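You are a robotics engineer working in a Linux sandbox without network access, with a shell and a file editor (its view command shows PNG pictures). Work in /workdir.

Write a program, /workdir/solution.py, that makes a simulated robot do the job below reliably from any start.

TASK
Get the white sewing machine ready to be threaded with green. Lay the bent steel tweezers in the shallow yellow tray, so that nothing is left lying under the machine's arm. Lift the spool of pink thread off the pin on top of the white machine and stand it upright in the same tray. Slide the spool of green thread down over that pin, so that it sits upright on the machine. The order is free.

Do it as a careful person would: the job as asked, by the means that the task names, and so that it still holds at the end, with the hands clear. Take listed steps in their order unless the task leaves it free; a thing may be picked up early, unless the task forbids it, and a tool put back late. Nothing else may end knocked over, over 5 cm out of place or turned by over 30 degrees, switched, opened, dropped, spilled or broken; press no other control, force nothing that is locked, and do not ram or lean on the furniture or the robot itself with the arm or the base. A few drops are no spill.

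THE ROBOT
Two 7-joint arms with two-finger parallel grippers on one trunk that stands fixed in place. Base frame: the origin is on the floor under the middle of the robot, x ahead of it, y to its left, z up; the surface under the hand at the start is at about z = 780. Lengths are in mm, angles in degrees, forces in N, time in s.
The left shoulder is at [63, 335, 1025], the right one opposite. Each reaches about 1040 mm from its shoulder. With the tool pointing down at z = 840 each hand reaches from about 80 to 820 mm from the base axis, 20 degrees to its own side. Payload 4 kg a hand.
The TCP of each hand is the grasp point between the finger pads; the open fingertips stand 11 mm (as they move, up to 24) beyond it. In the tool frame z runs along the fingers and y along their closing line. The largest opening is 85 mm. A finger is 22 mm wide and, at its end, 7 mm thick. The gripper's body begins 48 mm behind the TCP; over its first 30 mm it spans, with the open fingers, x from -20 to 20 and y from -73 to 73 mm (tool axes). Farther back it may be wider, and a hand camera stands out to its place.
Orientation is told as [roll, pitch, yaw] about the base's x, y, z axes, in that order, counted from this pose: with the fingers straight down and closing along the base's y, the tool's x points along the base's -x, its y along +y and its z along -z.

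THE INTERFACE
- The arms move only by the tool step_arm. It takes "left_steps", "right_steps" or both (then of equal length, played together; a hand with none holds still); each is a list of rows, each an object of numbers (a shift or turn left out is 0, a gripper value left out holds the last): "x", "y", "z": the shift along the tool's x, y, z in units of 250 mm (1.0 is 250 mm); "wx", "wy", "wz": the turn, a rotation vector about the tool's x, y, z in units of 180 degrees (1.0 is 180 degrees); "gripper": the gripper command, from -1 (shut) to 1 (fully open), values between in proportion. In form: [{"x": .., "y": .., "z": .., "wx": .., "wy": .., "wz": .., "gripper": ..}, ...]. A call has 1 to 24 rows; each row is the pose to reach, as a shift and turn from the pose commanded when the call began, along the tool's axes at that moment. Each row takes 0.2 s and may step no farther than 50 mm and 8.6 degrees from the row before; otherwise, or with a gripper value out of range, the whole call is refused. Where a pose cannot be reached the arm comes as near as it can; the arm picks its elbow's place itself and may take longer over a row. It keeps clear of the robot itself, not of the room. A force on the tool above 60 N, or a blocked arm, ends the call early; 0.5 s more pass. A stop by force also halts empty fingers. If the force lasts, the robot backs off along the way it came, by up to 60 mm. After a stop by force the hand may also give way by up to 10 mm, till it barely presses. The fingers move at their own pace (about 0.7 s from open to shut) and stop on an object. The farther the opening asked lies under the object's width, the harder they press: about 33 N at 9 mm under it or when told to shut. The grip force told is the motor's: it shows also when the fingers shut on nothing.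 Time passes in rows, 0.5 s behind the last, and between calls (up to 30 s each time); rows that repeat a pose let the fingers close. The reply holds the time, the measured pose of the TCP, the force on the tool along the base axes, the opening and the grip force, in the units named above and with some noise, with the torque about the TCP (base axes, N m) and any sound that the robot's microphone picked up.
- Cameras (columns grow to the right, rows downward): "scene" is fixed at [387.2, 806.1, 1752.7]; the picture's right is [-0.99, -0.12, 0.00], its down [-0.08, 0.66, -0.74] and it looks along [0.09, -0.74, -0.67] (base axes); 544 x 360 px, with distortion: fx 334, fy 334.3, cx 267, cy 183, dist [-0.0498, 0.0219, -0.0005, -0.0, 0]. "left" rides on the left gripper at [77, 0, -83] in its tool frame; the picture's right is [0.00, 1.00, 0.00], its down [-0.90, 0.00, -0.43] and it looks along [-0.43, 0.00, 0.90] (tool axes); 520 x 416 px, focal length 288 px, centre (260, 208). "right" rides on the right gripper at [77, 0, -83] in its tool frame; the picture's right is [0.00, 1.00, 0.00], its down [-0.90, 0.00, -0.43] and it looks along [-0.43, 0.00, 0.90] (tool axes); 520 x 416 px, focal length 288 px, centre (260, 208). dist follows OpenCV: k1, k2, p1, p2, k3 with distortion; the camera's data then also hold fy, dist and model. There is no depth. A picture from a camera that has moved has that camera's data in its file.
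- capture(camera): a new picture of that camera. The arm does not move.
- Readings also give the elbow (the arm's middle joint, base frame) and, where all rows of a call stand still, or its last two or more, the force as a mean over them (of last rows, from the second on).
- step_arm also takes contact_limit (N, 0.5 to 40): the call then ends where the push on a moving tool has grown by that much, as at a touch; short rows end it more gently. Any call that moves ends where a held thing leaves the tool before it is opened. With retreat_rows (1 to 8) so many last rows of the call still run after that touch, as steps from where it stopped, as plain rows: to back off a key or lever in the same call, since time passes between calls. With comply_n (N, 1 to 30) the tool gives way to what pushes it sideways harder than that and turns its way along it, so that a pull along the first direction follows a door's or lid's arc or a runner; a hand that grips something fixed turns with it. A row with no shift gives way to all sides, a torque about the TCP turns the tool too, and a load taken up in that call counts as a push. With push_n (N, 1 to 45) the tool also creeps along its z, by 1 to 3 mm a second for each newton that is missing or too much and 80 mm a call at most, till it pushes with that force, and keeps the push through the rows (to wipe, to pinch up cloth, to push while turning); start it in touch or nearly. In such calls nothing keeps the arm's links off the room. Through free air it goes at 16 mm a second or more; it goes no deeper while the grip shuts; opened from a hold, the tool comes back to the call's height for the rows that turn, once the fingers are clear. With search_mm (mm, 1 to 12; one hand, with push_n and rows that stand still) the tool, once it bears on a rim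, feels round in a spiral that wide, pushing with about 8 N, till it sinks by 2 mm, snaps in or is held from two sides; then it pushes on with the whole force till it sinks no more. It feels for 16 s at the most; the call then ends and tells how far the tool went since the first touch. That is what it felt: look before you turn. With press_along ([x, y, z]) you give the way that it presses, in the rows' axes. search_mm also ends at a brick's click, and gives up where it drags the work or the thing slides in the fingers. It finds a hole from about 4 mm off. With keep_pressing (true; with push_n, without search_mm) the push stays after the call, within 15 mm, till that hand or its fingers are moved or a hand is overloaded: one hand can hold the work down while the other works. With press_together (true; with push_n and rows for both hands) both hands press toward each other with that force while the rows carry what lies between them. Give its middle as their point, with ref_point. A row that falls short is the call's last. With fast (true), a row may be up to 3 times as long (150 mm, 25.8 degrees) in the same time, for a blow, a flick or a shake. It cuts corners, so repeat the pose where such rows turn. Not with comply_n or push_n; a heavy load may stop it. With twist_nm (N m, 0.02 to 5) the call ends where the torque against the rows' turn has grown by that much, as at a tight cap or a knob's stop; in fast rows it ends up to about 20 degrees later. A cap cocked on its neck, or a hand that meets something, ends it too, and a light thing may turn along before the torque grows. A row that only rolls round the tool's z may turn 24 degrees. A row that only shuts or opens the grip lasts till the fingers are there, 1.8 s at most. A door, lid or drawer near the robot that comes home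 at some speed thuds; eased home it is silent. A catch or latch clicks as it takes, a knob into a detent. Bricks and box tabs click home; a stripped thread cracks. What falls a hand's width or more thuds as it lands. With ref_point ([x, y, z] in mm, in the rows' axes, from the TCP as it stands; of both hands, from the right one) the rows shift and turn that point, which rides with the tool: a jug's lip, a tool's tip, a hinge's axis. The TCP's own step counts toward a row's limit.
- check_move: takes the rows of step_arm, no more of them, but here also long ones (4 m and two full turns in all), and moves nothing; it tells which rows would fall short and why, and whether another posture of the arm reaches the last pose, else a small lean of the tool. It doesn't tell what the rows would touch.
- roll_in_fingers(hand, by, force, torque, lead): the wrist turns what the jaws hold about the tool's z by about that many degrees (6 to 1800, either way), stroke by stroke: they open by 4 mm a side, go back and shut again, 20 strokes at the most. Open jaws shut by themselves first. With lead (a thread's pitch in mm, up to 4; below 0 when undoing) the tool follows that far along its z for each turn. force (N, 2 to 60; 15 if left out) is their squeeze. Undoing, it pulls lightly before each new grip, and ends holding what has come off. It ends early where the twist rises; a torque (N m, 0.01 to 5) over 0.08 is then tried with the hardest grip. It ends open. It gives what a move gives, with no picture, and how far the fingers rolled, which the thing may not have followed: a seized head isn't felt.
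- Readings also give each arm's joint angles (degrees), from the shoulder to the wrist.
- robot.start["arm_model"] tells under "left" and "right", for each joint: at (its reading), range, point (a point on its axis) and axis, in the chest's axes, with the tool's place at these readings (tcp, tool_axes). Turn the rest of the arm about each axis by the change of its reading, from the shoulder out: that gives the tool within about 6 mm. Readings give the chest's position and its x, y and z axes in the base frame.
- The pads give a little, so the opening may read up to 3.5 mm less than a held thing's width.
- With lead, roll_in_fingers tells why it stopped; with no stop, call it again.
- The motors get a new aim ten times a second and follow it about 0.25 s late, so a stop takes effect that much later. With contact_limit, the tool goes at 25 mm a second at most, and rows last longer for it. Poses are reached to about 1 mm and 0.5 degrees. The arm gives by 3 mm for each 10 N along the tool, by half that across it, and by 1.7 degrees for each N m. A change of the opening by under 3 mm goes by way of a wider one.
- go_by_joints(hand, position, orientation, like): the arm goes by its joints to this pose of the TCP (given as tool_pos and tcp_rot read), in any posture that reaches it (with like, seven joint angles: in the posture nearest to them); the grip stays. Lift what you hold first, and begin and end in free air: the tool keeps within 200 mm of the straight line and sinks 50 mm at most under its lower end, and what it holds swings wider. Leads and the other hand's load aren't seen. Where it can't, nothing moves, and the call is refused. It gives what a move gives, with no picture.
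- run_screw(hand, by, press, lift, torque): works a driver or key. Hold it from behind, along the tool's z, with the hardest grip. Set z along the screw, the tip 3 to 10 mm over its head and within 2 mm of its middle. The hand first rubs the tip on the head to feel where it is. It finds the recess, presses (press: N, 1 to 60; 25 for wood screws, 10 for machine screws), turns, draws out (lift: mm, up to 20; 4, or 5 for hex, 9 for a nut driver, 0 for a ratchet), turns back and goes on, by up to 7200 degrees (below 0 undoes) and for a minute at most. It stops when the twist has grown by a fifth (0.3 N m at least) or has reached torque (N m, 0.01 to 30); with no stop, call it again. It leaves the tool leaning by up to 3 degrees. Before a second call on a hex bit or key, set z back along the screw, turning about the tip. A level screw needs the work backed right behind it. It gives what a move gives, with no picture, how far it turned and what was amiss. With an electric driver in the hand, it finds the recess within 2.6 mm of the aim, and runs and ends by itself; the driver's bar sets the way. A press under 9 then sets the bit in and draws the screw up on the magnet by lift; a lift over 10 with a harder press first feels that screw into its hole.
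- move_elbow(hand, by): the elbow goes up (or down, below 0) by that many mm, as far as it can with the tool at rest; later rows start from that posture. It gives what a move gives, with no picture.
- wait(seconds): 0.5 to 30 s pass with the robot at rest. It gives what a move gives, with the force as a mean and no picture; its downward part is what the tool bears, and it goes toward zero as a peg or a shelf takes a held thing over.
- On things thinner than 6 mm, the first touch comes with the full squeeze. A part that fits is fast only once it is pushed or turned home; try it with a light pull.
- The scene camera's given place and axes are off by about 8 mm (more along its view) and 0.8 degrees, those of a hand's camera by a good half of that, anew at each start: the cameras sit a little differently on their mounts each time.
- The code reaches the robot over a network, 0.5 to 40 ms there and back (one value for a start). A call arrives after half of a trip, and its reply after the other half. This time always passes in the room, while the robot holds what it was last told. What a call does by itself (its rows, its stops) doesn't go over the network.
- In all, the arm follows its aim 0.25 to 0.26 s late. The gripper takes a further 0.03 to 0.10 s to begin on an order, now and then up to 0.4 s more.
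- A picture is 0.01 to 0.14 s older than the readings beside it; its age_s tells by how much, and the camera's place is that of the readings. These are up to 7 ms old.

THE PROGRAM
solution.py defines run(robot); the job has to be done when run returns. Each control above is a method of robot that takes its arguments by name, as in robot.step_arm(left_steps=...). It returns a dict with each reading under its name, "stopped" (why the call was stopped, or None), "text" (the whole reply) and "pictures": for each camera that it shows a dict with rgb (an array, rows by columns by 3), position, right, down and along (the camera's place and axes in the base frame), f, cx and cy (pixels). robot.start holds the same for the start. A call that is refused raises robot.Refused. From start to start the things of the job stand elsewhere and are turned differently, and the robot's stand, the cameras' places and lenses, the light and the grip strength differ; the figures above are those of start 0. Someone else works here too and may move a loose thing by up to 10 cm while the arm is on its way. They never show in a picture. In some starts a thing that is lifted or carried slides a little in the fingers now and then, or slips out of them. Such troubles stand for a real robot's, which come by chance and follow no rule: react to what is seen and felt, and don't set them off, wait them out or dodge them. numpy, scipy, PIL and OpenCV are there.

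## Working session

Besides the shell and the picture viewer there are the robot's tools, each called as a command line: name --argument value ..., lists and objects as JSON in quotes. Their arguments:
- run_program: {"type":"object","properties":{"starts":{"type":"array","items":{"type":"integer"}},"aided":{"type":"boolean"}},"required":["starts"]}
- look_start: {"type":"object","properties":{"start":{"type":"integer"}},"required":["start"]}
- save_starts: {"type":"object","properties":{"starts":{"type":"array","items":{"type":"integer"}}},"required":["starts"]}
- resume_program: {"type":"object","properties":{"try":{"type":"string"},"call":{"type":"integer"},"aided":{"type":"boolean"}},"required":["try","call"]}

Start 0 reads:
clock: 0.0
left_tool_pos: [333.6, 173.9, 1269.5]
left_tcp_rot: [0.0, 0.0, 0.0]
left_ft_force: [-0.2, 0.5, 0.5]
left_wrist_torque: [0.01, 0.01, -0.01]
left_finger_gap: 85.0
left_gripper_force: 0.0
left_joint angles: [28.8, 4.2, -0.7, 60.5, 0.1, 115.3, 150.5]
left_elbow: [88.4, 319.3, 1443.4]
right_tool_pos: [359.7, -110.7, 1269.5]
right_tcp_rot: [0.0, 0.0, 0.0]
right_ft_force: [0.3, -1.0, -0.5]
right_wrist_torque: [-0.03, -0.03, -0.02]
right_finger_gap: 85.3
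right_gripper_force: 0.1
right_joint angles: [32.4, 12.8, -5.5, 50.2, 1.3, 117.1, 142.8]
right_elbow: [141.8, -284.0, 1433.9]
chest position: [0.2, 0.1, 1024.8]
chest axes: [[1.0, 0.0, 0.0], [0.0, 1.0, 0.0], [0.0, 0.0, 1.0]]
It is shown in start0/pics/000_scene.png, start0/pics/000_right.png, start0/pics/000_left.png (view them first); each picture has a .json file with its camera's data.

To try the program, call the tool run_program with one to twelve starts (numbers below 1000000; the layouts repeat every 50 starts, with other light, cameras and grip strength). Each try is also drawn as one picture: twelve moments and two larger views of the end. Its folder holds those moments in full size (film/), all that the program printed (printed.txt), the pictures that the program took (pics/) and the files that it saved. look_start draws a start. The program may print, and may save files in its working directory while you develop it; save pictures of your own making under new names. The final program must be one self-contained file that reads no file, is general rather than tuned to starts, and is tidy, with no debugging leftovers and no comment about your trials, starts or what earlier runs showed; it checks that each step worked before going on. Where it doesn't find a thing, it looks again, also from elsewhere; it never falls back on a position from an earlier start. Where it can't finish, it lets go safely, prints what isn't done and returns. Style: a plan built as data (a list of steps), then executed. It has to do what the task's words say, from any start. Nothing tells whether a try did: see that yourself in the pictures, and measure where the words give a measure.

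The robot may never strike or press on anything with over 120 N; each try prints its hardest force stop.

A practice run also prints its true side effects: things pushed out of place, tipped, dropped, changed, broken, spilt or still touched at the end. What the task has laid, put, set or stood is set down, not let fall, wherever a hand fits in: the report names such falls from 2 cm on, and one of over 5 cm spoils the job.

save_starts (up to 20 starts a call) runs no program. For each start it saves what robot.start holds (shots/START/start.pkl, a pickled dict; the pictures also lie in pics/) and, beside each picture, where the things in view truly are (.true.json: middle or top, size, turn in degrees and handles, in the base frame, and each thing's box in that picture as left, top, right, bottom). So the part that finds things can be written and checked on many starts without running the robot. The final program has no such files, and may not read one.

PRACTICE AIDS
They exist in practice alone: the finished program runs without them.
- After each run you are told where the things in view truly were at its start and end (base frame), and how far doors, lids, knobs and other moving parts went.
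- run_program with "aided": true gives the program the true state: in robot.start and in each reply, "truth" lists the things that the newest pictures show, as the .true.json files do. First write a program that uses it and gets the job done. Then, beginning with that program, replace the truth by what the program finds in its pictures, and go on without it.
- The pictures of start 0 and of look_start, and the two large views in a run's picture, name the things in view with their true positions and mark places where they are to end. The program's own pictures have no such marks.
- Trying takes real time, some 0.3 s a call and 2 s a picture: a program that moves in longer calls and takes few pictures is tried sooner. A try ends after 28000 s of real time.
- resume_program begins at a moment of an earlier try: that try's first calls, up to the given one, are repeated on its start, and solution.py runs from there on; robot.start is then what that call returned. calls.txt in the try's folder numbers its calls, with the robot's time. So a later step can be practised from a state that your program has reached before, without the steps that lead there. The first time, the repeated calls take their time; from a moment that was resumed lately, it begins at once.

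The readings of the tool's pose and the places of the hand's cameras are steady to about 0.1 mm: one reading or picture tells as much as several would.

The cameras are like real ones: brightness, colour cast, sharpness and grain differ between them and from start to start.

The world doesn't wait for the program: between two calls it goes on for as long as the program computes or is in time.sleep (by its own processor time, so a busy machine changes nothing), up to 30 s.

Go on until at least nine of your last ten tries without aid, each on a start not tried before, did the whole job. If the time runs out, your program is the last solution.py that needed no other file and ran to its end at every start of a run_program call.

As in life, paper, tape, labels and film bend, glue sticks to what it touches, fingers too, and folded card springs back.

```bash
cd /workdir; ls -laR . | head -60; cat start0/pics/*.json; nproc; python3 -c "import cv2, numpy, scipy; print(cv2.__version__, numpy.__version__, scipy.__version__)"
```

```text
.:
total 16
drwxr-xr-x  4 agent agent 4096 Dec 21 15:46 .
drwxr-xr-x 22 root  root  4096 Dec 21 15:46 ..
drwxr-xr-x  2 agent agent 4096 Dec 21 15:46 pics
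drwxr-xr-x  3 agent agent 4096 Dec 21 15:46 start0

./pics:
total 8
drwxr-xr-x 2 agent agent 4096 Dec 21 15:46 .
drwxr-xr-x 4 agent agent 4096 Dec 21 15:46 ..

./start0:
total 12
drwxr-xr-x 3 agent agent 4096 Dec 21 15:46 .
drwxr-xr-x 4 agent agent 4096 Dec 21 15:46 ..
drwxr-xr-x 2 agent agent 4096 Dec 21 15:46 pics

./start0/pics:
total 764
drwxr-xr-x 2 agent agent   4096 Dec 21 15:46 .
drwxr-xr-x 3 agent agent   4096 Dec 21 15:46 ..
-rw-r--r-- 1 agent agent    191 Jan  1  1970 000_left.json
-rw-r--r-- 1 agent agent 243035 Jan  1  1970 000_left.png
-rw-r--r-- 1 agent agent    191 Jan  1  1970 000_right.json
-rw-r--r-- 1 agent agent 250662 Jan  1  1970 000_right.png
-rw-r--r-- 1 agent agent    273 Jan  1  1970 000_scene.json
-rw-r--r-- 1 agent agent 258911 Jan  1  1970 000_scene.png
{"position": [256.3, 173.3, 1352.9], "right": [0.0003, 1.0, 0.0009], "down": [0.902, -0.0008, 0.4317], "along": [0.4317, 0.0007, -0.902], "f": 287.5, "cx": 260.0, "cy": 208.0, "age_s": 0.025}{"position": [283.2, -110.5, 1352.8], "right": [0.0004, 1.0, 0.001], "down": [0.902, -0.0008, 0.4316], "along": [0.4316, 0.0007, -0.902], "f": 287.5, "cx": 260.0, "cy": 208.0, "age_s": 0.029}{"position": [387.2, 806.1, 1752.7], "right": [-0.9929, -0.1191, 0.0], "down": [-0.0795, 0.6623, -0.745], "along": [0.0888, -0.7397, -0.6671], "f": 334.0, "cx": 267.0, "cy": 183.0, "fy": 334.3, "dist": [-0.0498, 0.0219, -0.0005, -0.0, 0], "model": "radial", "age_s": 0.052}2
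4.12.0 2.3.5 1.16.1
```

View /workdir/start0/pics/000_scene.png

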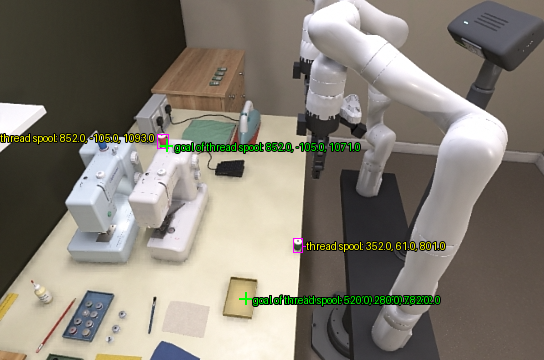

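View /workdir/start0/pics/000_right.png

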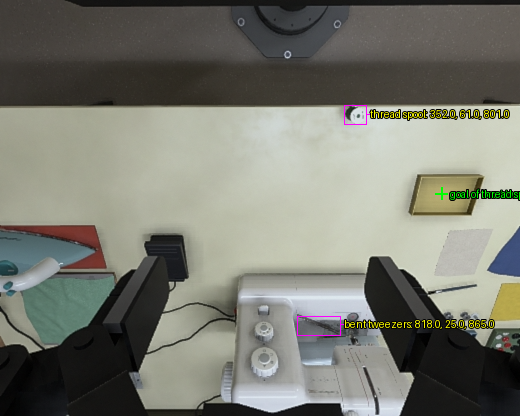

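View /workdir/start0/pics/000_left.png

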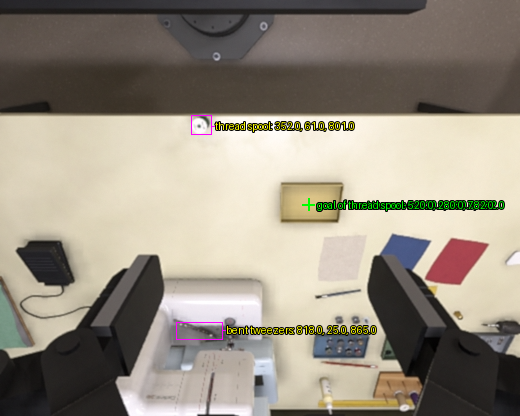

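save_starts --starts '[0,1,2,3,4,5,6,7,8,9,10,11,12,13,14,15,16,17,18,19]'

```text
shots/0: start.pkl, pics/000_scene.true.json, pics/000_right.true.json, pics/000_left.true.json
shots/1: start.pkl, pics/000_scene.true.json, pics/000_right.true.json, pics/000_left.true.json
shots/2: start.pkl, pics/000_scene.true.json, pics/000_right.true.json, pics/000_left.true.json
shots/3: start.pkl, pics/000_scene.true.json, pics/000_right.true.json, pics/000_left.true.json
shots/4: start.pkl, pics/000_scene.true.json, pics/000_right.true.json, pics/000_left.true.json
shots/5: start.pkl, pics/000_scene.true.json, pics/000_right.true.json, pics/000_left.true.json
shots/6: start.pkl, pics/000_scene.true.json, pics/000_right.true.json, pics/000_left.true.json
shots/7: start.pkl, pics/000_scene.true.json, pics/000_right.true.json, pics/000_left.true.json
shots/8: start.pkl, pics/000_scene.true.json, pics/000_right.true.json, pics/000_left.true.json
shots/9: start.pkl, pics/000_scene.true.json, pics/000_right.true.json, pics/000_left.true.json
shots/10: start.pkl, pics/000_scene.true.json, pics/000_right.true.json, pics/000_left.true.json
shots/11: start.pkl, pics/000_scene.true.json, pics/000_right.true.json, pics/000_left.true.json
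shots/12: start.pkl, pics/000_scene.true.json, pics/000_right.true.json, pics/000_left.true.json
shots/13: start.pkl, pics/000_scene.true.json, pics/000_right.true.json, pics/000_left.true.json
shots/14: start.pkl, pics/000_scene.true.json, pics/000_right.true.json, pics/000_left.true.json
shots/15: start.pkl, pics/000_scene.true.json, pics/000_right.true.json, pics/000_left.true.json
shots/16: start.pkl, pics/000_scene.true.json, pics/000_right.true.json, pics/000_left.true.json
shots/17: start.pkl, pics/000_scene.true.json, pics/000_right.true.json, pics/000_left.true.json
shots/18: start.pkl, pics/000_scene.true.json, pics/000_right.true.json, pics/000_left.true.json
shots/19: start.pkl, pics/000_scene.true.json, pics/000_right.true.json, pics/000_left.true.json
```

```bash
cd /workdir; ls shots/0 shots/0/pics; cat shots/0/pics/*.true.json; python3 -c "
import pickle, pprint
s=pickle.load(open('shots/0/start.pkl','rb'))
for k,v in s.items():
    if k=='pictures':
        for c,p in v.items(): print(c,{a:(b if a!='rgb' else b.shape) for a,b in p.items()})
    else: print(k, ':', v)
"
```

```text
shots/0:
pics
start.pkl

shots/0/pics:
000_left.json
000_left.png
000_left.true.json
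000_right.json
000_right.png
000_right.true.json
000_scene.json
000_scene.png
000_scene.true.json
{"time_s": 0.0, "things": [{"name": "bent tweezers", "centre": [818.0, 25.0, 865.0], "size": [128.0, 4.0, 9.0], "yaw": 62.0, "tilt": 2, "foot_top_z": [859.0, 870.0], "box": [176, 322, 222, 339]}, {"name": "empty parts tray", "top": [520.0, 280.0, 782.0], "size": [122.0, 82.0], "yaw": -90.0}, {"name": "thread spool", "centre": [852.0, -105.0, 1093.0], "size": [28.0, 28.0, 43.0], "yaw": 96.0, "tilt": 0, "foot_top_z": [1071.0, 1114.0]}, {"name": "thread spool", "centre": [352.0, 61.0, 801.0], "size": [28.0, 28.0, 43.0], "yaw": 13.0, "tilt": 0, "foot_top_z": [780.0, 823.0], "box": [191, 115, 211, 134]}, {"name": "front machine spool pin", "top": [852.0, -105.0, 1071.0], "size": [30.0, 30.0], "yaw": -90.0}]}{"time_s": 0.0, "things": [{"name": "bent tweezers", "centre": [818.0, 25.0, 865.0], "size": [128.0, 4.0, 9.0], "yaw": 62.0, "tilt": 2, "foot_top_z": [859.0, 870.0], "box": [297, 316, 340, 335]}, {"name": "empty parts tray", "top": [520.0, 280.0, 782.0], "size": [122.0, 82.0], "yaw": -90.0}, {"name": "thread spool", "centre": [852.0, -105.0, 1093.0], "size": [28.0, 28.0, 43.0], "yaw": 96.0, "tilt": 0, "foot_top_z": [1071.0, 1114.0]}, {"name": "thread spool", "centre": [352.0, 61.0, 801.0], "size": [28.0, 28.0, 43.0], "yaw": 13.0, "tilt": 0, "foot_top_z": [780.0, 823.0], "box": [344, 105, 366, 124]}, {"name": "front machine spool pin", "top": [852.0, -105.0, 1071.0], "size": [30.0, 30.0], "yaw": -90.0}]}{"time_s": 0.0, "things": [{"name": "bent tweezers", "centre": [818.0, 25.0, 865.0], "size": [128.0, 4.0, 9.0], "yaw": 62.0, "tilt": 2, "foot_top_z": [859.0, 870.0]}, {"name": "empty parts tray", "top": [520.0, 280.0, 782.0], "size": [122.0, 82.0], "yaw": -90.0}, {"name": "thread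 spool", "centre": [852.0, -105.0, 1093.0], "size": [28.0, 28.0, 43.0], "yaw": 96.0, "tilt": 0, "foot_top_z": [1071.0, 1114.0], "box": [157, 134, 168, 148]}, {"name": "thread spool", "centre": [352.0, 61.0, 801.0], "size": [28.0, 28.0, 43.0], "yaw": 13.0, "tilt": 0, "foot_top_z": [780.0, 823.0], "box": [293, 238, 302, 252]}, {"name": "front machine spool pin", "top": [852.0, -105.0, 1071.0], "size": [30.0, 30.0], "yaw": -90.0}]}stopped : None
text : clock: 0.0
left_tool_pos: [333.6, 173.9, 1269.5]
left_tcp_rot: [0.0, 0.0, 0.0]
left_ft_force: [-0.2, 0.5, 0.5]
left_wrist_torque: [0.01, 0.01, -0.01]
left_finger_gap: 85.0
left_gripper_force: 0.0
left_joint angles: [28.8, 4.2, -0.7, 60.5, 0.1, 115.3, 150.5]
left_elbow: [88.4, 319.3, 1443.4]
right_tool_pos: [359.7, -110.7, 1269.5]
right_tcp_rot: [0.0, 0.0, 0.0]
right_ft_force: [0.3, -1.0, -0.5]
right_wrist_torque: [-0.03, -0.03, -0.02]
right_finger_gap: 85.3
right_gripper_force: 0.1
right_joint angles: [32.4, 12.8, -5.5, 50.2, 1.3, 117.1, 142.8]
right_elbow: [141.8, -284.0, 1433.9]
chest position: [0.2, 0.1, 1024.8]
chest axes: [[1.0, 0.0, 0.0], [0.0, 1.0, 0.0], [0.0, 0.0, 1.0]]
clock : 0.0
left_tool_pos : [333.6, 173.9, 1269.5]
left_tcp_rot : [0.0, 0.0, 0.0]
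left_ft_force : [-0.2, 0.5, 0.5]
left_wrist_torque : [0.01, 0.01, -0.01]
left_finger_gap : 85.0
left_gripper_force : 0.0
left_joint angles : [28.8, 4.2, -0.7, 60.5, 0.1, 115.3, 150.5]
left_elbow : [88.4, 319.3, 1443.4]
right_tool_pos : [359.7, -110.7, 1269.5]
right_tcp_rot : [0.0, 0.0, 0.0]
right_ft_force : [0.3, -1.0, -0.5]
right_wrist_torque : [-0.03, -0.03, -0.02]
right_finger_gap : 85.3
right_gripper_force : 0.1
right_joint angles : [32.4, 12.8, -5.5, 50.2, 1.3, 117.1, 142.8]
right_elbow : [141.8, -284.0, 1433.9]
chest position : [0.2, 0.1, 1024.8]
chest axes : [[1.0, 0.0, 0.0], [0.0, 1.0, 0.0], [0.0, 0.0, 1.0]]
scene {'position': array([ 387.2,  806.1, 1752.7]), 'right': array([-0.9929, -0.1191,  0.    ]), 'down': array([-0.0795,  0.6623, -0.745 ]), 'along': array([ 0.0888, -0.7397, -0.6671]), 'f': 334.0, 'cx': 267.0, 'cy': 183.0, 'fy': 334.3, 'dist': array([-0.0498,  0.0219, -0.0005, -0.    ,  0.    ]), 'model': 'radial', 'age_s': 0.052, 'rgb': (360, 544, 3)}
right {'position': array([ 283.2, -110.5, 1352.8]), 'right': array([4.e-04, 1.e+00, 1.e-03]), 'down': array([ 9.020e-01, -8.000e-04,  4.316e-01]), 'along': array([ 4.316e-01,  7.000e-04, -9.020e-01]), 'f': 287.5, 'cx': 260.0, 'cy': 208.0, 'age_s': 0.029, 'rgb': (416, 520, 3)}
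left {'position': array([ 256.3,  173.3, 1352.9]), 'right': array([3.e-04, 1.e+00, 9.e-04]), 'down': array([ 9.020e-01, -8.000e-04,  4.317e-01]), 'along': array([ 4.317e-01,  7.000e-04, -9.020e-01]), 'f': 287.5, 'cx': 260.0, 'cy': 208.0, 'age_s': 0.025, 'rgb': (416, 520, 3)}
arm_model : {'left': {'at': [28.85, 4.22, -0.71, 60.46, 0.05, 115.32, 150.47], 'range': [[-175.0, 175.0], [-126.0, 126.0], [-175.0, 175.0], [2.0, 145.0], [-175.0, 175.0], [-117.0, 117.0], [-175.0, 175.0]], 'point': [[60.0, 330.0, -128.4], [62.6, 334.7, 0.0], [79.2, 332.8, 209.8], [89.7, 319.8, 419.6], [250.5, 221.4, 508.8], [333.7, 174.1, 554.1], [333.6, 173.9, 386.6]], 'axis': [[0.0, 0.0, -1.0], [0.4825, 0.8759, 0.0], [0.0645, -0.0355, 0.9973], [0.4932, 0.8699, -0.0009], [0.7865, -0.4455, 0.4277], [0.4929, 0.8701, -0.0001], [0.0, -0.0001, -1.0]], 'slides': [False, False, False, False, False, False, False], 'tcp': [333.6, 173.9, 244.6], 'tool_axes': [[-1.0, 0.0, 0.0], [0.0, 1.0, -0.0001], [0.0, -0.0001, -1.0]]}, 'right': {'at': [32.42, 12.75, -5.49, 50.15, 1.34, 117.14, 142.82], 'range': [[-175.0, 175.0], [-126.0, 126.0], [-175.0, 175.0], [2.0, 145.0], [-175.0, 175.0], [-117.0, 117.0], [-175.0, 175.0]], 'point': [[60.0, -330.0, -128.4], [62.9, -334.5, 0.0], [105.5, -315.0, 205.2], [140.8, -285.1, 410.5], [284.7, -168.0, 505.8], [359.7, -111.0, 554.1], [359.6, -110.8, 386.6]], 'axis': [[0.0, 0.0, 1.0], [-0.5361, 0.8441, 0.0], [-0.1863, -0.1183, -0.9753], [-0.6125, 0.7902, 0.0211], [-0.7092, -0.5375, -0.4563], [-0.6041, 0.7969, 0.0003], [0.0001, -0.0003, 1.0]], 'slides': [False, False, False, False, False, False, False], 'tcp': [359.6, -110.7, 244.6], 'tool_axes': [[-1.0, 0.0002, 0.0001], [0.0002, 1.0, 0.0003], [-0.0001, 0.0003, -1.0]]}}
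```

save_starts --starts '[20,21,22,23,24,25,26,27,28,29]'

```text
shots/20: start.pkl, pics/000_scene.true.json, pics/000_right.true.json, pics/000_left.true.json
shots/21: start.pkl, pics/000_scene.true.json, pics/000_right.true.json, pics/000_left.true.json
shots/22: start.pkl, pics/000_scene.true.json, pics/000_right.true.json, pics/000_left.true.json
shots/23: start.pkl, pics/000_scene.true.json, pics/000_right.true.json, pics/000_left.true.json
shots/24: start.pkl, pics/000_scene.true.json, pics/000_right.true.json, pics/000_left.true.json
shots/25: start.pkl, pics/000_scene.true.json, pics/000_right.true.json, pics/000_left.true.json
shots/26: start.pkl, pics/000_scene.true.json, pics/000_right.true.json, pics/000_left.true.json
shots/27: start.pkl, pics/000_scene.true.json, pics/000_right.true.json, pics/000_left.true.json
shots/28: start.pkl, pics/000_scene.true.json, pics/000_right.true.json, pics/000_left.true.json
shots/29: start.pkl, pics/000_scene.true.json, pics/000_right.true.json, pics/000_left.true.json
```

```bash
cd /workdir; cat > tab.py <<'E'
import json,pickle,numpy as np,glob,os
from PIL import Image
ids=sorted(int(os.path.basename(d)) for d in glob.glob('shots/*'))
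for i in ids:
    t=json.load(open(f'shots/{i}/pics/000_scene.true.json'))['things']
    s=pickle.load(open(f'shots/{i}/start.pkl','rb'))
    print(i,'L',s['left_tool_pos'],s['left_tcp_rot'],'R',s['right_tool_pos'],'cam',s['scene']['position'],s['scene']['f'],s['left']['f'],s['right']['f'],s['chest position'])
    for o in t: print('    ',o['name'],o.get('centre',o.get('top')),o['size'],o['yaw'],o.get('tilt'),o.get('foot_top_z'))
for cam in ['scene','left','right']:
  for k in range(0,len(ids),12):
    ims=[pickle.load(open(f'shots/{i}/start.pkl','rb'))[cam]['rgb'] for i in ids[k:k+12]]
    while len(ims)<12: ims.append(ims[0]*0)
    Image.fromarray(np.vstack([np.hstack(ims[r*3:r*3+3]) for r in range(4)])).save(f'pics/m_{cam}_{k}.png')
E
python3 tab.py
```

```text
Traceback (most recent call last):
  File "/workdir/tab.py", line 7, in <module>
    print(i,'L',s['left_tool_pos'],s['left_tcp_rot'],'R',s['right_tool_pos'],'cam',s['scene']['position'],s['scene']['f'],s['left']['f'],s['right']['f'],s['chest position'])
                                                                                   ~^^^^^^^^^
KeyError: 'scene'
```

```bash
cd /workdir; sed -i "s/s\['scene'\]/s['pictures']['scene']/g; s/s\['left'\]/s['pictures']['left']/; s/s\['right'\]/s['pictures']['right']/; s/'rb'))\[cam\]/'rb'))['pictures'][cam]/" tab.py; python3 tab.py | sed 's/front machine spool pin/pin/; s/thread spool/sp/; s/empty parts //; s/\.0//g'
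```

```text
0 L [333.6, 173.9, 1269.5] [0, 0, 0] R [359.7, -110.7, 1269.5] cam [ 387.2  806.1 1752.7] 334 287.5 287.5 [0.2, 0.1, 1024.8]
     bent tweezers [818, 25, 865] [128, 4, 9] 62 2 [859, 870]
     tray [520, 280, 782] [122, 82] -90 None None
     sp [852, -105, 1093] [28, 28, 43] 96 0 [1071, 1114]
     sp [352, 61, 801] [28, 28, 43] 13 0 [780, 823]
     pin [852, -105, 1071] [30, 30] -90 None None
1 L [324.9, 190.1, 1269.3] [0, 0, 0] R [361.4, -103.8, 1269.1] cam [ 207.1  965.3 1974.6] 435.4 287.5 287.5 [-0, -0.1, 1024.7]
     bent tweezers [768, -26, 865] [128, 4, 9] 62 2 [859, 870]
     tray [470, 230, 782] [122, 82] -90 None None
     sp [802, -155, 1093] [28, 28, 43] 96 0 [1071, 1114]
     sp [386, 22, 801] [28, 28, 43] -5 0 [780, 823]
     pin [802, -155, 1071] [30, 30] -90 None NoneTraceback (most recent call last):
  File "/workdir/tab.py", line 8, in <module>
    for o in t: print('    ',o['name'],o.get('centre',o.get('top')),o['size'],o['yaw'],o.get('tilt'),o.get('foot_top_z'))
                                                                    ~^^^^^^^^
KeyError: 'size'
```

```bash
cd /workdir; sed -i "s/o\['size'\],o\['yaw'\]/o.get('size'),o.get('yaw')/" tab.py; python3 tab.py | sed 's/front machine spool pin/pin/; s/thread spool/sp/; s/empty parts //; s/\.0//g; s/ None//g'; cat shots/1/pics/000_scene.true.json
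```

```text
0 L [333.6, 173.9, 1269.5] [0, 0, 0] R [359.7, -110.7, 1269.5] cam [ 387.2  806.1 1752.7] 334 287.5 287.5 [0.2, 0.1, 1024.8]
     bent tweezers [818, 25, 865] [128, 4, 9] 62 2 [859, 870]
     tray [520, 280, 782] [122, 82] -90
     sp [852, -105, 1093] [28, 28, 43] 96 0 [1071, 1114]
     sp [352, 61, 801] [28, 28, 43] 13 0 [780, 823]
     pin [852, -105, 1071] [30, 30] -90
1 L [324.9, 190.1, 1269.3] [0, 0, 0] R [361.4, -103.8, 1269.1] cam [ 207.1  965.3 1974.6] 435.4 287.5 287.5 [-0, -0.1, 1024.7]
     bent tweezers [768, -26, 865] [128, 4, 9] 62 2 [859, 870]
     tray [470, 230, 782] [122, 82] -90
     sp [802, -155, 1093] [28, 28, 43] 96 0 [1071, 1114]
     sp [386, 22, 801] [28, 28, 43] -5 0 [780, 823]
     pin [802, -155, 1071] [30, 30] -90
     front machine stitch dial [696, -158, 1010]
     front machine bobbin winder [756, -128, 1076]
2 L [318.1, 201, 1269.3] [0, 0, 0] R [373.9, -335.3, 1129.1] cam [  17.7  832.  1919.7] 412 287.5 287.5 [-0, 0.1, 1024.8]
     bent tweezers [818, -25, 865] [128, 4, 9] 62 2 [859, 870]
     tray [520, 230, 782] [122, 82] -90
     sp [852, -155, 1093] [28, 28, 43] 96 0 [1071, 1114]
     sp [379, 119, 801] [28, 28, 43] 91 0 [780, 823]
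     pin [852, -155, 1071] [30, 30] -90
     front machine stitch dial [746, -158, 1010]
     sewing pedal [671, -380, 810]
3 L [343.2, 154, 1269.4] [0, 0, 0] R [357.9, -115.9, 1269.4] cam [ 118.6  459.2 1810.2] 302.1 287.5 287.5 [-0.1, -0.1, 1024.9]
     bent tweezers [718, -76, 865] [128, 4, 9] 62 2 [859, 870]
     tray [420, 180, 782] [122, 82] -90
     sp [752, -205, 1093] [28, 28, 43] 96 0 [1071, 1114]
     sp [457, -79, 801] [28, 28, 43] 158 0 [780, 823]
     pin [752, -205, 1071] [30, 30] -90
     front machine stitch dial [646, -208, 1010]
     front machine bobbin winder [706, -178, 1076]
     front machine tension dial [708, -62, 1073]
     front machine stitch length dial [646, -208, 944]
4 L [313.7, 207.7, 1269.4] [0, 0, 0] R [373.5, -335.4, 1129.4] cam [ 242.5 -497.6 1820.8] 458.2 287.5 287.5 [-0, -0.1, 1024.9]
     bent tweezers [718, 25, 865] [128, 4, 9] 62 2 [859, 870]
     tray [420, 280, 782] [122, 82] -90
     sp [752, -105, 1093] [28, 28, 43] 96 0 [1071, 1114]
     sp [416, 146, 801] [28, 28, 43] -130 0 [780, 823]
     pin [752, -105, 1071] [30, 30] -90
     front machine stitch dial [646, -108, 1010]
     sewing pedal [571, -330, 810]
     front machine handwheel [716, -177, 1000]
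     foot control [580, -330, 791] [76, 124, 22] -90 0 [780, 802]
     front machine stitch length dial [646, -108, 944]
     front machine bobbin winder [706, -78, 1076]
     iron heat dial [555, -650, 865]
5 L [355.9, 121.5, 1269.4] [0, 0, 0] R [356.2, -121.3, 1269.5] cam [ 239.6  753.8 1596.3] 303.9 287.5 287.5 [-0.3, -0.2, 1024.9]
     bent tweezers [768, -26, 865] [128, 4, 9] 62 2 [859, 870]
     tray [470, 230, 782] [122, 82] -90
     sp [802, -155, 1093] [28, 28, 43] 96 0 [1071, 1114]
     sp [541, -174, 801] [28, 28, 43] 33 0 [780, 823]
     pin [802, -155, 1071] [30, 30] -90
     front machine stitch dial [696, -158, 1010]
     front machine bobbin winder [756, -128, 1076]
6 L [352.6, 131.6, 1269.3] [0, 0, 0] R [335.9, -169.2, 1269.3] cam [ 151.5 -773.6 1645.5] 435.2 287.5 287.5 [0, -0.2, 1024.7]
     bent tweezers [668, -126, 865] [128, 4, 9] 62 2 [859, 870]
     tray [370, 130, 782] [122, 82] -90
     sp [702, -255, 1093] [28, 28, 43] 96 0 [1071, 1114]
     sp [274, -88, 801] [28, 28, 43] 149 0 [780, 823]
     pin [702, -255, 1071] [30, 30] -90
     front machine stitch dial [596, -258, 1010]
     front machine bobbin winder [656, -228, 1076]
     front machine tension dial [658, -112, 1073]
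     front machine stitch length dial [596, -258, 944]
7 L [299.1, 228.2, 1269.3] [0, 0, 0] R [373.3, -335.5, 1129.4] cam [  58.1  672.5 1590.2] 289.3 287.5 287.5 [0, 0.1, 1024.8]
     bent tweezers [668, -25, 865] [128, 4, 9] 62 2 [859, 870]
     tray [370, 230, 782] [122, 82] -90
     sp [702, -155, 1093] [28, 28, 43] 96 0 [1071, 1114]
     sp [285, 185, 801] [28, 28, 43] 89 0 [780, 823]
     pin [702, -155, 1071] [30, 30] -90
     front machine stitch dial [596, -158, 1010]
     front machine handwheel [666, -227, 1000]
     front machine stitch length dial [596, -158, 944]
     sewing pedal [521, -380, 810]
     front machine reverse lever [595, -158, 890]
     foot control [530, -380, 791] [76, 124, 22] -90 0 [780, 802]
     front machine power switch [646, -223, 834]
     front machine tension dial [658, -12, 1073]
     sewing machine [657, -52, 949] [355, 150, 338] -90 0 [780, 1118]
8 L [359.9, 109.3, 1269.4] [0, 0, 0] R [342.9, -154.4, 1269.5] cam [ 182.1  674.9 1670.5] 309.4 287.5 287.5 [-0.2, -0, 1024.8]
     bent tweezers [718, -76, 865] [128, 4, 9] 62 2 [859, 870]
     tray [420, 180, 782] [122, 82] -90
     sp [752, -205, 1093] [28, 28, 43] 96 0 [1071, 1114]
     sp [380, -213, 801] [28, 28, 43] -147 0 [780, 823]
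     pin [752, -205, 1071] [30, 30] -90
     front machine stitch dial [646, -208, 1010]
     front machine bobbin winder [706, -178, 1076]
     front machine tension dial [708, -62, 1073]
     front machine stitch length dial [646, -208, 944]
9 L [329.3, 181.8, 1269.4] [0, 0, 0] R [363.4, -96, 1268.5] cam [  41.9 1046.2 1918.7] 447.4 287.5 287.5 [0.1, 0, 1024.9]
     bent tweezers [668, -26, 865] [128, 4, 9] 62 2 [859, 870]
     tray [370, 230, 782] [122, 82] -90
     sp [702, -155, 1093] [28, 28, 43] 96 0 [1071, 1114]
     sp [203, 87, 801] [28, 28, 43] -93 0 [780, 823]
     pin [702, -155, 1071] [30, 30] -90
     front machine bobbin winder [656, -128, 1076]
     front machine stitch dial [596, -158, 1010]
     front machine tension dial [658, -12, 1073]
     front machine stitch length dial [596, -158, 944]
     front machine handwheel [666, -228, 1000]
     front machine reverse lever [595, -158, 890]
10 L [364.1, 94.4, 1268.5] [-0.1, -0.1, 0] R [327.6, -184.7, 1269.4] cam [ 183.9  480.7 1809.7] 317.1 287.5 287.5 [-0.1, 0.1, 1024.8]
     bent tweezers [718, -176, 865] [128, 4, 9] 62 2 [859, 870]
     tray [420, 80, 782] [122, 82] -90
     sp [752, -305, 1093] [28, 28, 43] 96 0 [1071, 1114]
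     sp [317, -152, 801] [28, 28, 43] 28 0 [780, 823]
     pin [752, -305, 1071] [30, 30] -90
     front machine tension dial [708, -162, 1073]
     front machine stitch dial [646, -308, 1010]
     front machine bobbin winder [706, -278, 1076]
11 L [356.9, 118.5, 1269.4] [0, 0, 0] R [347.8, -143.6, 1269.5] cam [ 316.5 -662.9 1575.2] 355.8 287.5 287.5 [-0, -0.1, 1024.7]
     bent tweezers [868, -26, 865] [128, 4, 9] 62 2 [859, 870]
     tray [570, 230, 782] [122, 82] -90
     sp [902, -155, 1093] [28, 28, 43] 96 0 [1071, 1114]
     sp [588, -179, 801] [28, 28, 43] -135 0 [780, 823]
     pin [902, -155, 1071] [30, 30] -90
12 L [348.7, 140.8, 1269.3] [0, 0, 0] R [341.6, -157.4, 1269.5] cam [  86.5 -537.5 1591.1] 360.5 287.5 287.5 [0.1, 0, 1024.9]
     bent tweezers [818, -26, 865] [128, 4, 9] 62 2 [859, 870]
     tray [520, 230, 782] [122, 82] -90
     sp [852, -155, 1093] [28, 28, 43] 96 0 [1071, 1114]
     sp [520, -137, 801] [28, 28, 43] 127 0 [780, 823]
     pin [852, -155, 1071] [30, 30] -90
13 L [341.6, 157.9, 1269.2] [0, -0.1, 0] R [350, -138.4, 1269.4] cam [ 357.5  559.8 1821.9] 314 287.5 287.5 [0, 0.2, 1024.8]
     bent tweezers [968, -25, 865] [128, 4, 9] 62 2 [859, 870]
     tray [670, 230, 782] [122, 82] -90
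     sp [1002, -155, 1093] [28, 28, 43] 96 0 [1071, 1114]
     sp [655, -27, 801] [28, 28, 43] -92 0 [780, 823]
     pin [1002, -155, 1071] [30, 30] -90
14 L [348.6, 141.1, 1269.5] [0, 0, 0] R [342.2, -156.5, 1269.6] cam [ 258.4 -680.8 1606.8] 458.2 287.5 287.5 [0.1, 0.1, 1024.8]
     bent tweezers [818, -76, 865] [128, 4, 9] 62 2 [859, 870]
     tray [520, 180, 782] [122, 82] -90
     sp [852, -205, 1093] [28, 28, 43] 96 0 [1071, 1114]
     sp [581, -1, 801] [28, 28, 43] 66 0 [780, 823]
     pin [852, -205, 1071] [30, 30] -90
15 L [333.7, 173.2, 1269.3] [0, 0, 0] R [342.3, -155.8, 1269.4] cam [ 295.5 -579.3 1758.4] 454.8 287.5 287.5 [0.2, 0, 1024.8]
     bent tweezers [818, -76, 865] [128, 4, 9] 62 2 [859, 870]
     tray [520, 180, 782] [122, 82] -90
     sp [852, -205, 1093] [28, 28, 43] 96 0 [1071, 1114]
     sp [488, -109, 801] [28, 28, 43] -148 0 [780, 823]
     pin [852, -205, 1071] [30, 30] -90
16 L [364.4, 93, 1268.4] [-0.1, -0.2, 0] R [332.5, -175.8, 1269.5] cam [ 180.7 -701.3 1631.5] 364.4 287.5 287.5 [0, 0.1, 1024.8]
     bent tweezers [768, -126, 865] [128, 4, 9] 62 2 [859, 870]
     tray [470, 130, 782] [122, 82] -90
     sp [802, -255, 1093] [28, 28, 43] 96 0 [1071, 1114]
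     sp [489, -282, 801] [28, 28, 43] 118 0 [780, 823]
     pin [802, -255, 1071] [30, 30] -90
17 L [347.4, 143.8, 1269.3] [0, 0, 0] R [358.3, -114.8, 1269.2] cam [ 219.8  519.3 1850.8] 320.4 287.5 287.5 [0.1, 0.1, 1024.8]
     bent tweezers [818, -76, 865] [128, 4, 9] 62 2 [859, 870]
     tray [520, 180, 782] [122, 82] -90
     sp [852, -205, 1093] [28, 28, 43] 96 0 [1071, 1114]
     sp [393, 193, 801] [28, 28, 43] 37 0 [780, 823]
     pin [852, -205, 1071] [30, 30] -90
18 L [324.1, 190.7, 1269.5] [0, 0, 0] R [353.8, -127.8, 1269.2] cam [ 149.1  570.6 1773.3] 320.3 287.5 287.5 [-0, -0.1, 1025]
     bent tweezers [818, -76, 865] [128, 4, 9] 62 2 [859, 870]
     tray [520, 180, 782] [122, 82] -90
     sp [852, -205, 1093] [28, 28, 43] 96 0 [1071, 1114]
     sp [404, 151, 801] [28, 28, 43] -164 0 [780, 823]
     pin [852, -205, 1071] [30, 30] -90
19 L [326, 188, 1269.3] [0, 0, 0] R [343.1, -154.6, 1269.4] cam [ 216.7  777.7 1635.9] 318.3 287.5 287.5 [0.1, -0, 1024.7]
     bent tweezers [768, -26, 865] [128, 4, 9] 62 2 [859, 870]
     tray [470, 230, 782] [122, 82] -90
     sp [802, -155, 1093] [28, 28, 43] 96 0 [1071, 1114]
     sp [397, -105, 801] [28, 28, 43] -46 0 [780, 823]
     pin [802, -155, 1071] [30, 30] -90
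     front machine stitch dial [696, -158, 1010]
20 L [359.6, 110.6, 1269.4] [0, 0, 0] R [337.8, -165.4, 1269.4] cam [ 307.3 -606.5 1780.3] 404.9 287.5 287.5 [-0.1, 0.1, 1024.9]
     bent tweezers [818, -76, 865] [128, 4, 9] 62 2 [859, 870]
     tray [520, 180, 782] [122, 82] -90
     sp [852, -205, 1093] [28, 28, 43] 96 0 [1071, 1114]
     sp [423, -218, 801] [28, 28, 43] 28 0 [780, 823]
     pin [852, -205, 1071] [30, 30] -90
21 L [350.8, 135.7, 1269.5] [0, 0, 0] R [345, -150, 1269.4] cam [ 249.9  597.9 1809. ] 319.2 287.5 287.5 [0, -0.1, 1024.9]
     bent tweezers [718, -76, 865] [128, 4, 9] 62 2 [859, 870]
     tray [420, 180, 782] [122, 82] -90
     sp [752, -205, 1093] [28, 28, 43] 96 0 [1071, 1114]
     sp [326, -211, 801] [28, 28, 43] -1 0 [780, 823]
     pin [752, -205, 1071] [30, 30] -90
     front machine stitch dial [646, -208, 1010]
     front machine bobbin winder [706, -178, 1076]
     front machine tension dial [708, -62, 1073]
     front machine stitch length dial [646, -208, 944]
22 L [337.1, 166.9, 1269.1] [0, 0, 0] R [354.2, -126.4, 1269.6] cam [  20.1  706.6 1593.4] 330.2 287.5 287.5 [-0.1, -0.1, 1024.7]
     bent tweezers [668, -126, 865] [128, 4, 9] 62 2 [859, 870]
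     tray [370, 130, 782] [122, 82] -90
     sp [702, -255, 1093] [28, 28, 43] 96 0 [1071, 1114]
     sp [236, 136, 801] [28, 28, 43] 78 0 [780, 823]
     pin [702, -255, 1071] [30, 30] -90
     front machine tension dial [658, -112, 1073]
     front machine bobbin winder [656, -228, 1076]
     front machine stitch dial [596, -258, 1010]
     front machine stitch length dial [596, -258, 944]
23 L [361.4, 104.1, 1269.6] [0, 0, 0] R [349.6, -139, 1269.4] cam [ 132.   590.8 1749.3] 326.7 287.5 287.5 [0.1, 0.1, 1024.8]
     bent tweezers [768, -126, 865] [128, 4, 9] 62 2 [859, 870]
     tray [470, 130, 782] [122, 82] -90
     sp [802, -255, 1093] [28, 28, 43] 96 0 [1071, 1114]
     sp [322, -43, 801] [28, 28, 43] -169 0 [780, 823]
     pin [802, -255, 1071] [30, 30] -90
     front machine stitch dial [696, -258, 1010]
24 L [336.4, 168.1, 1269.3] [0, 0, 0] R [356, -121.5, 1269.2] cam [ 249.   675.7 1643.2] 307.3 287.5 287.5 [0.1, 0.1, 1024.7]
     bent tweezers [818, -76, 865] [128, 4, 9] 62 2 [859, 870]
     tray [520, 180, 782] [122, 82] -90
     sp [852, -205, 1093] [28, 28, 43] 96 0 [1071, 1114]
     sp [508, -114, 801] [28, 28, 43] -84 0 [780, 823]
     pin [852, -205, 1071] [30, 30] -90
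25 L [347.5, 143.8, 1269.3] [0, 0, 0] R [354.1, -126.5, 1269.4] cam [ 125.9 -643.6 1673.1] 393.4 287.5 287.5 [0.1, 0.1, 1024.7]
     bent tweezers [718, -76, 865] [128, 4, 9] 62 2 [859, 870]
     tray [420, 180, 782] [122, 82] -90
     sp [752, -205, 1093] [28, 28, 43] 96 0 [1071, 1114]
     sp [371, -136, 801] [28, 28, 43] 52 0 [780, 823]
     pin [752, -205, 1071] [30, 30] -90
     front machine stitch dial [646, -208, 1010]
     front machine bobbin winder [706, -178, 1076]
     front machine tension dial [708, -62, 1073]
     front machine stitch length dial [646, -208, 944]
26 L [373.9, 335.5, 1129.3] [0, 0, 0] R [275.6, -255.7, 1269.5] cam [ -29.1  714.3 2189.1] 458.2 287.5 287.5 [-0, 0, 1024.8]
     bent tweezers [668, -226, 865] [128, 4, 9] 62 2 [859, 870]
     tray [370, 30, 782] [122, 82] -90
     sp [702, -355, 1093] [28, 28, 43] 96 0 [1071, 1114]
     sp [220, -121, 801] [28, 28, 43] 159 0 [780, 823]
     pin [702, -355, 1071] [30, 30] -90
     denim swatch [523, 256, 781]
     cotton swatch [533, 396, 780]
     front machine stitch dial [596, -358, 1010]
     marking chalk [521, 539, 783] [42, 38, 7] -20 0 [780, 787]
     front machine tension dial [658, -212, 1073]
     front machine bobbin winder [656, -328, 1076]
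     calico swatch [524, 117, 780]
27 L [348.3, 142, 1269.4] [0, 0, 0] R [364.6, -92.3, 1268.3] cam [ 106.   639.5 1768. ] 327.2 287.5 287.5 [-0.1, -0, 1024.8]
     bent tweezers [718, -76, 865] [128, 4, 9] 62 2 [859, 870]
     tray [420, 180, 782] [122, 82] -90
     sp [752, -205, 1093] [28, 28, 43] 96 0 [1071, 1114]
     sp [265, 141, 801] [28, 28, 43] 90 0 [780, 823]
     pin [752, -205, 1071] [30, 30] -90
     front machine tension dial [708, -62, 1073]
     front machine stitch dial [646, -208, 1010]
     front machine bobbin winder [706, -178, 1076]
     front machine stitch length dial [646, -208, 944]
28 L [356.9, 118.9, 1269.4] [0, 0, 0] R [352.6, -131.1, 1269.2] cam [ 325.  -580.2 1802.3] 414 287.5 287.5 [0.1, -0, 1024.9]
     bent tweezers [818, -76, 865] [128, 4, 9] 62 2 [859, 870]
     tray [520, 180, 782] [122, 82] -90
     sp [852, -205, 1093] [28, 28, 43] 96 0 [1071, 1114]
     sp [433, -218, 801] [28, 28, 43] 150 0 [780, 823]
     pin [852, -205, 1071] [30, 30] -90
29 L [373.9, 335.4, 1129.4] [0, 0, 0.1] R [304.2, -221.8, 1269.2] cam [ 138.8 -681.2 1731. ] 380 287.5 287.5 [0.1, -0.1, 1024.9]
     bent tweezers [668, -125, 865] [128, 4, 9] 62 2 [859, 870]
     tray [370, 130, 782] [122, 82] -90
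     sp [702, -255, 1093] [28, 28, 43] 96 0 [1071, 1114]
     sp [259, -213, 801] [28, 28, 43] -16 0 [780, 823]
     pin [702, -255, 1071] [30, 30] -90
     denim swatch [523, 356, 781]
     front machine stitch dial [596, -258, 1010]
     calico swatch [524, 217, 780]
     tray [370, 130, 789] [130, 90, 18] -90 0 [780, 798]
     front machine bobbin winder [656, -228, 1076]
     cotton swatch [533, 497, 780]
     front machine tension dial [658, -112, 1073]
     front machine stitch length dial [596, -258, 944]
     lint brush [630, 221, 784] [118, 10, 8] -78 0 [780, 788]
{"time_s": 0.0, "things": [{"name": "bent tweezers", "centre": [768.0, -26.0, 865.0], "size": [128.0, 4.0, 9.0], "yaw": 62.0, "tilt": 2, "foot_top_z": [859.0, 870.0]}, {"name": "empty parts tray", "top": [470.0, 230.0, 782.0], "size": [122.0, 82.0], "yaw": -90.0}, {"name": "thread spool", "centre": [802.0, -155.0, 1093.0], "size": [28.0, 28.0, 43.0], "yaw": 96.0, "tilt": 0, "foot_top_z": [1071.0, 1114.0], "box": [180, 132, 190, 147]}, {"name": "thread spool", "centre": [386.0, 22.0, 801.0], "size": [28.0, 28.0, 43.0], "yaw": -5.0, "tilt": 0, "foot_top_z": [780.0, 823.0], "box": [285, 246, 294, 260]}, {"name": "front machine spool pin", "top": [802.0, -155.0, 1071.0], "size": [30.0, 30.0], "yaw": -90.0}, {"name": "front machine stitch dial", "centre": [696.0, -158.0, 1010.0], "handles": [[695.0, -158.0, 1010.0]], "moves": "turns", "axis": [1.0, 0.0, 0.0], "pivot": [704.0, -158.0, 1010.0], "now": 0.0, "shut_open": [0.0, 180.0], "box": [211, 154, 220, 168]}, {"name": "front machine bobbin winder", "centre": [756.0, -128.0, 1076.0], "handles": [[756.0, -128.0, 1083.0]], "moves": "slides", "axis": [0.0, -1.0, 0.0], "now": 0.0, "shut_open": [0.0, 10.0]}]}
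```

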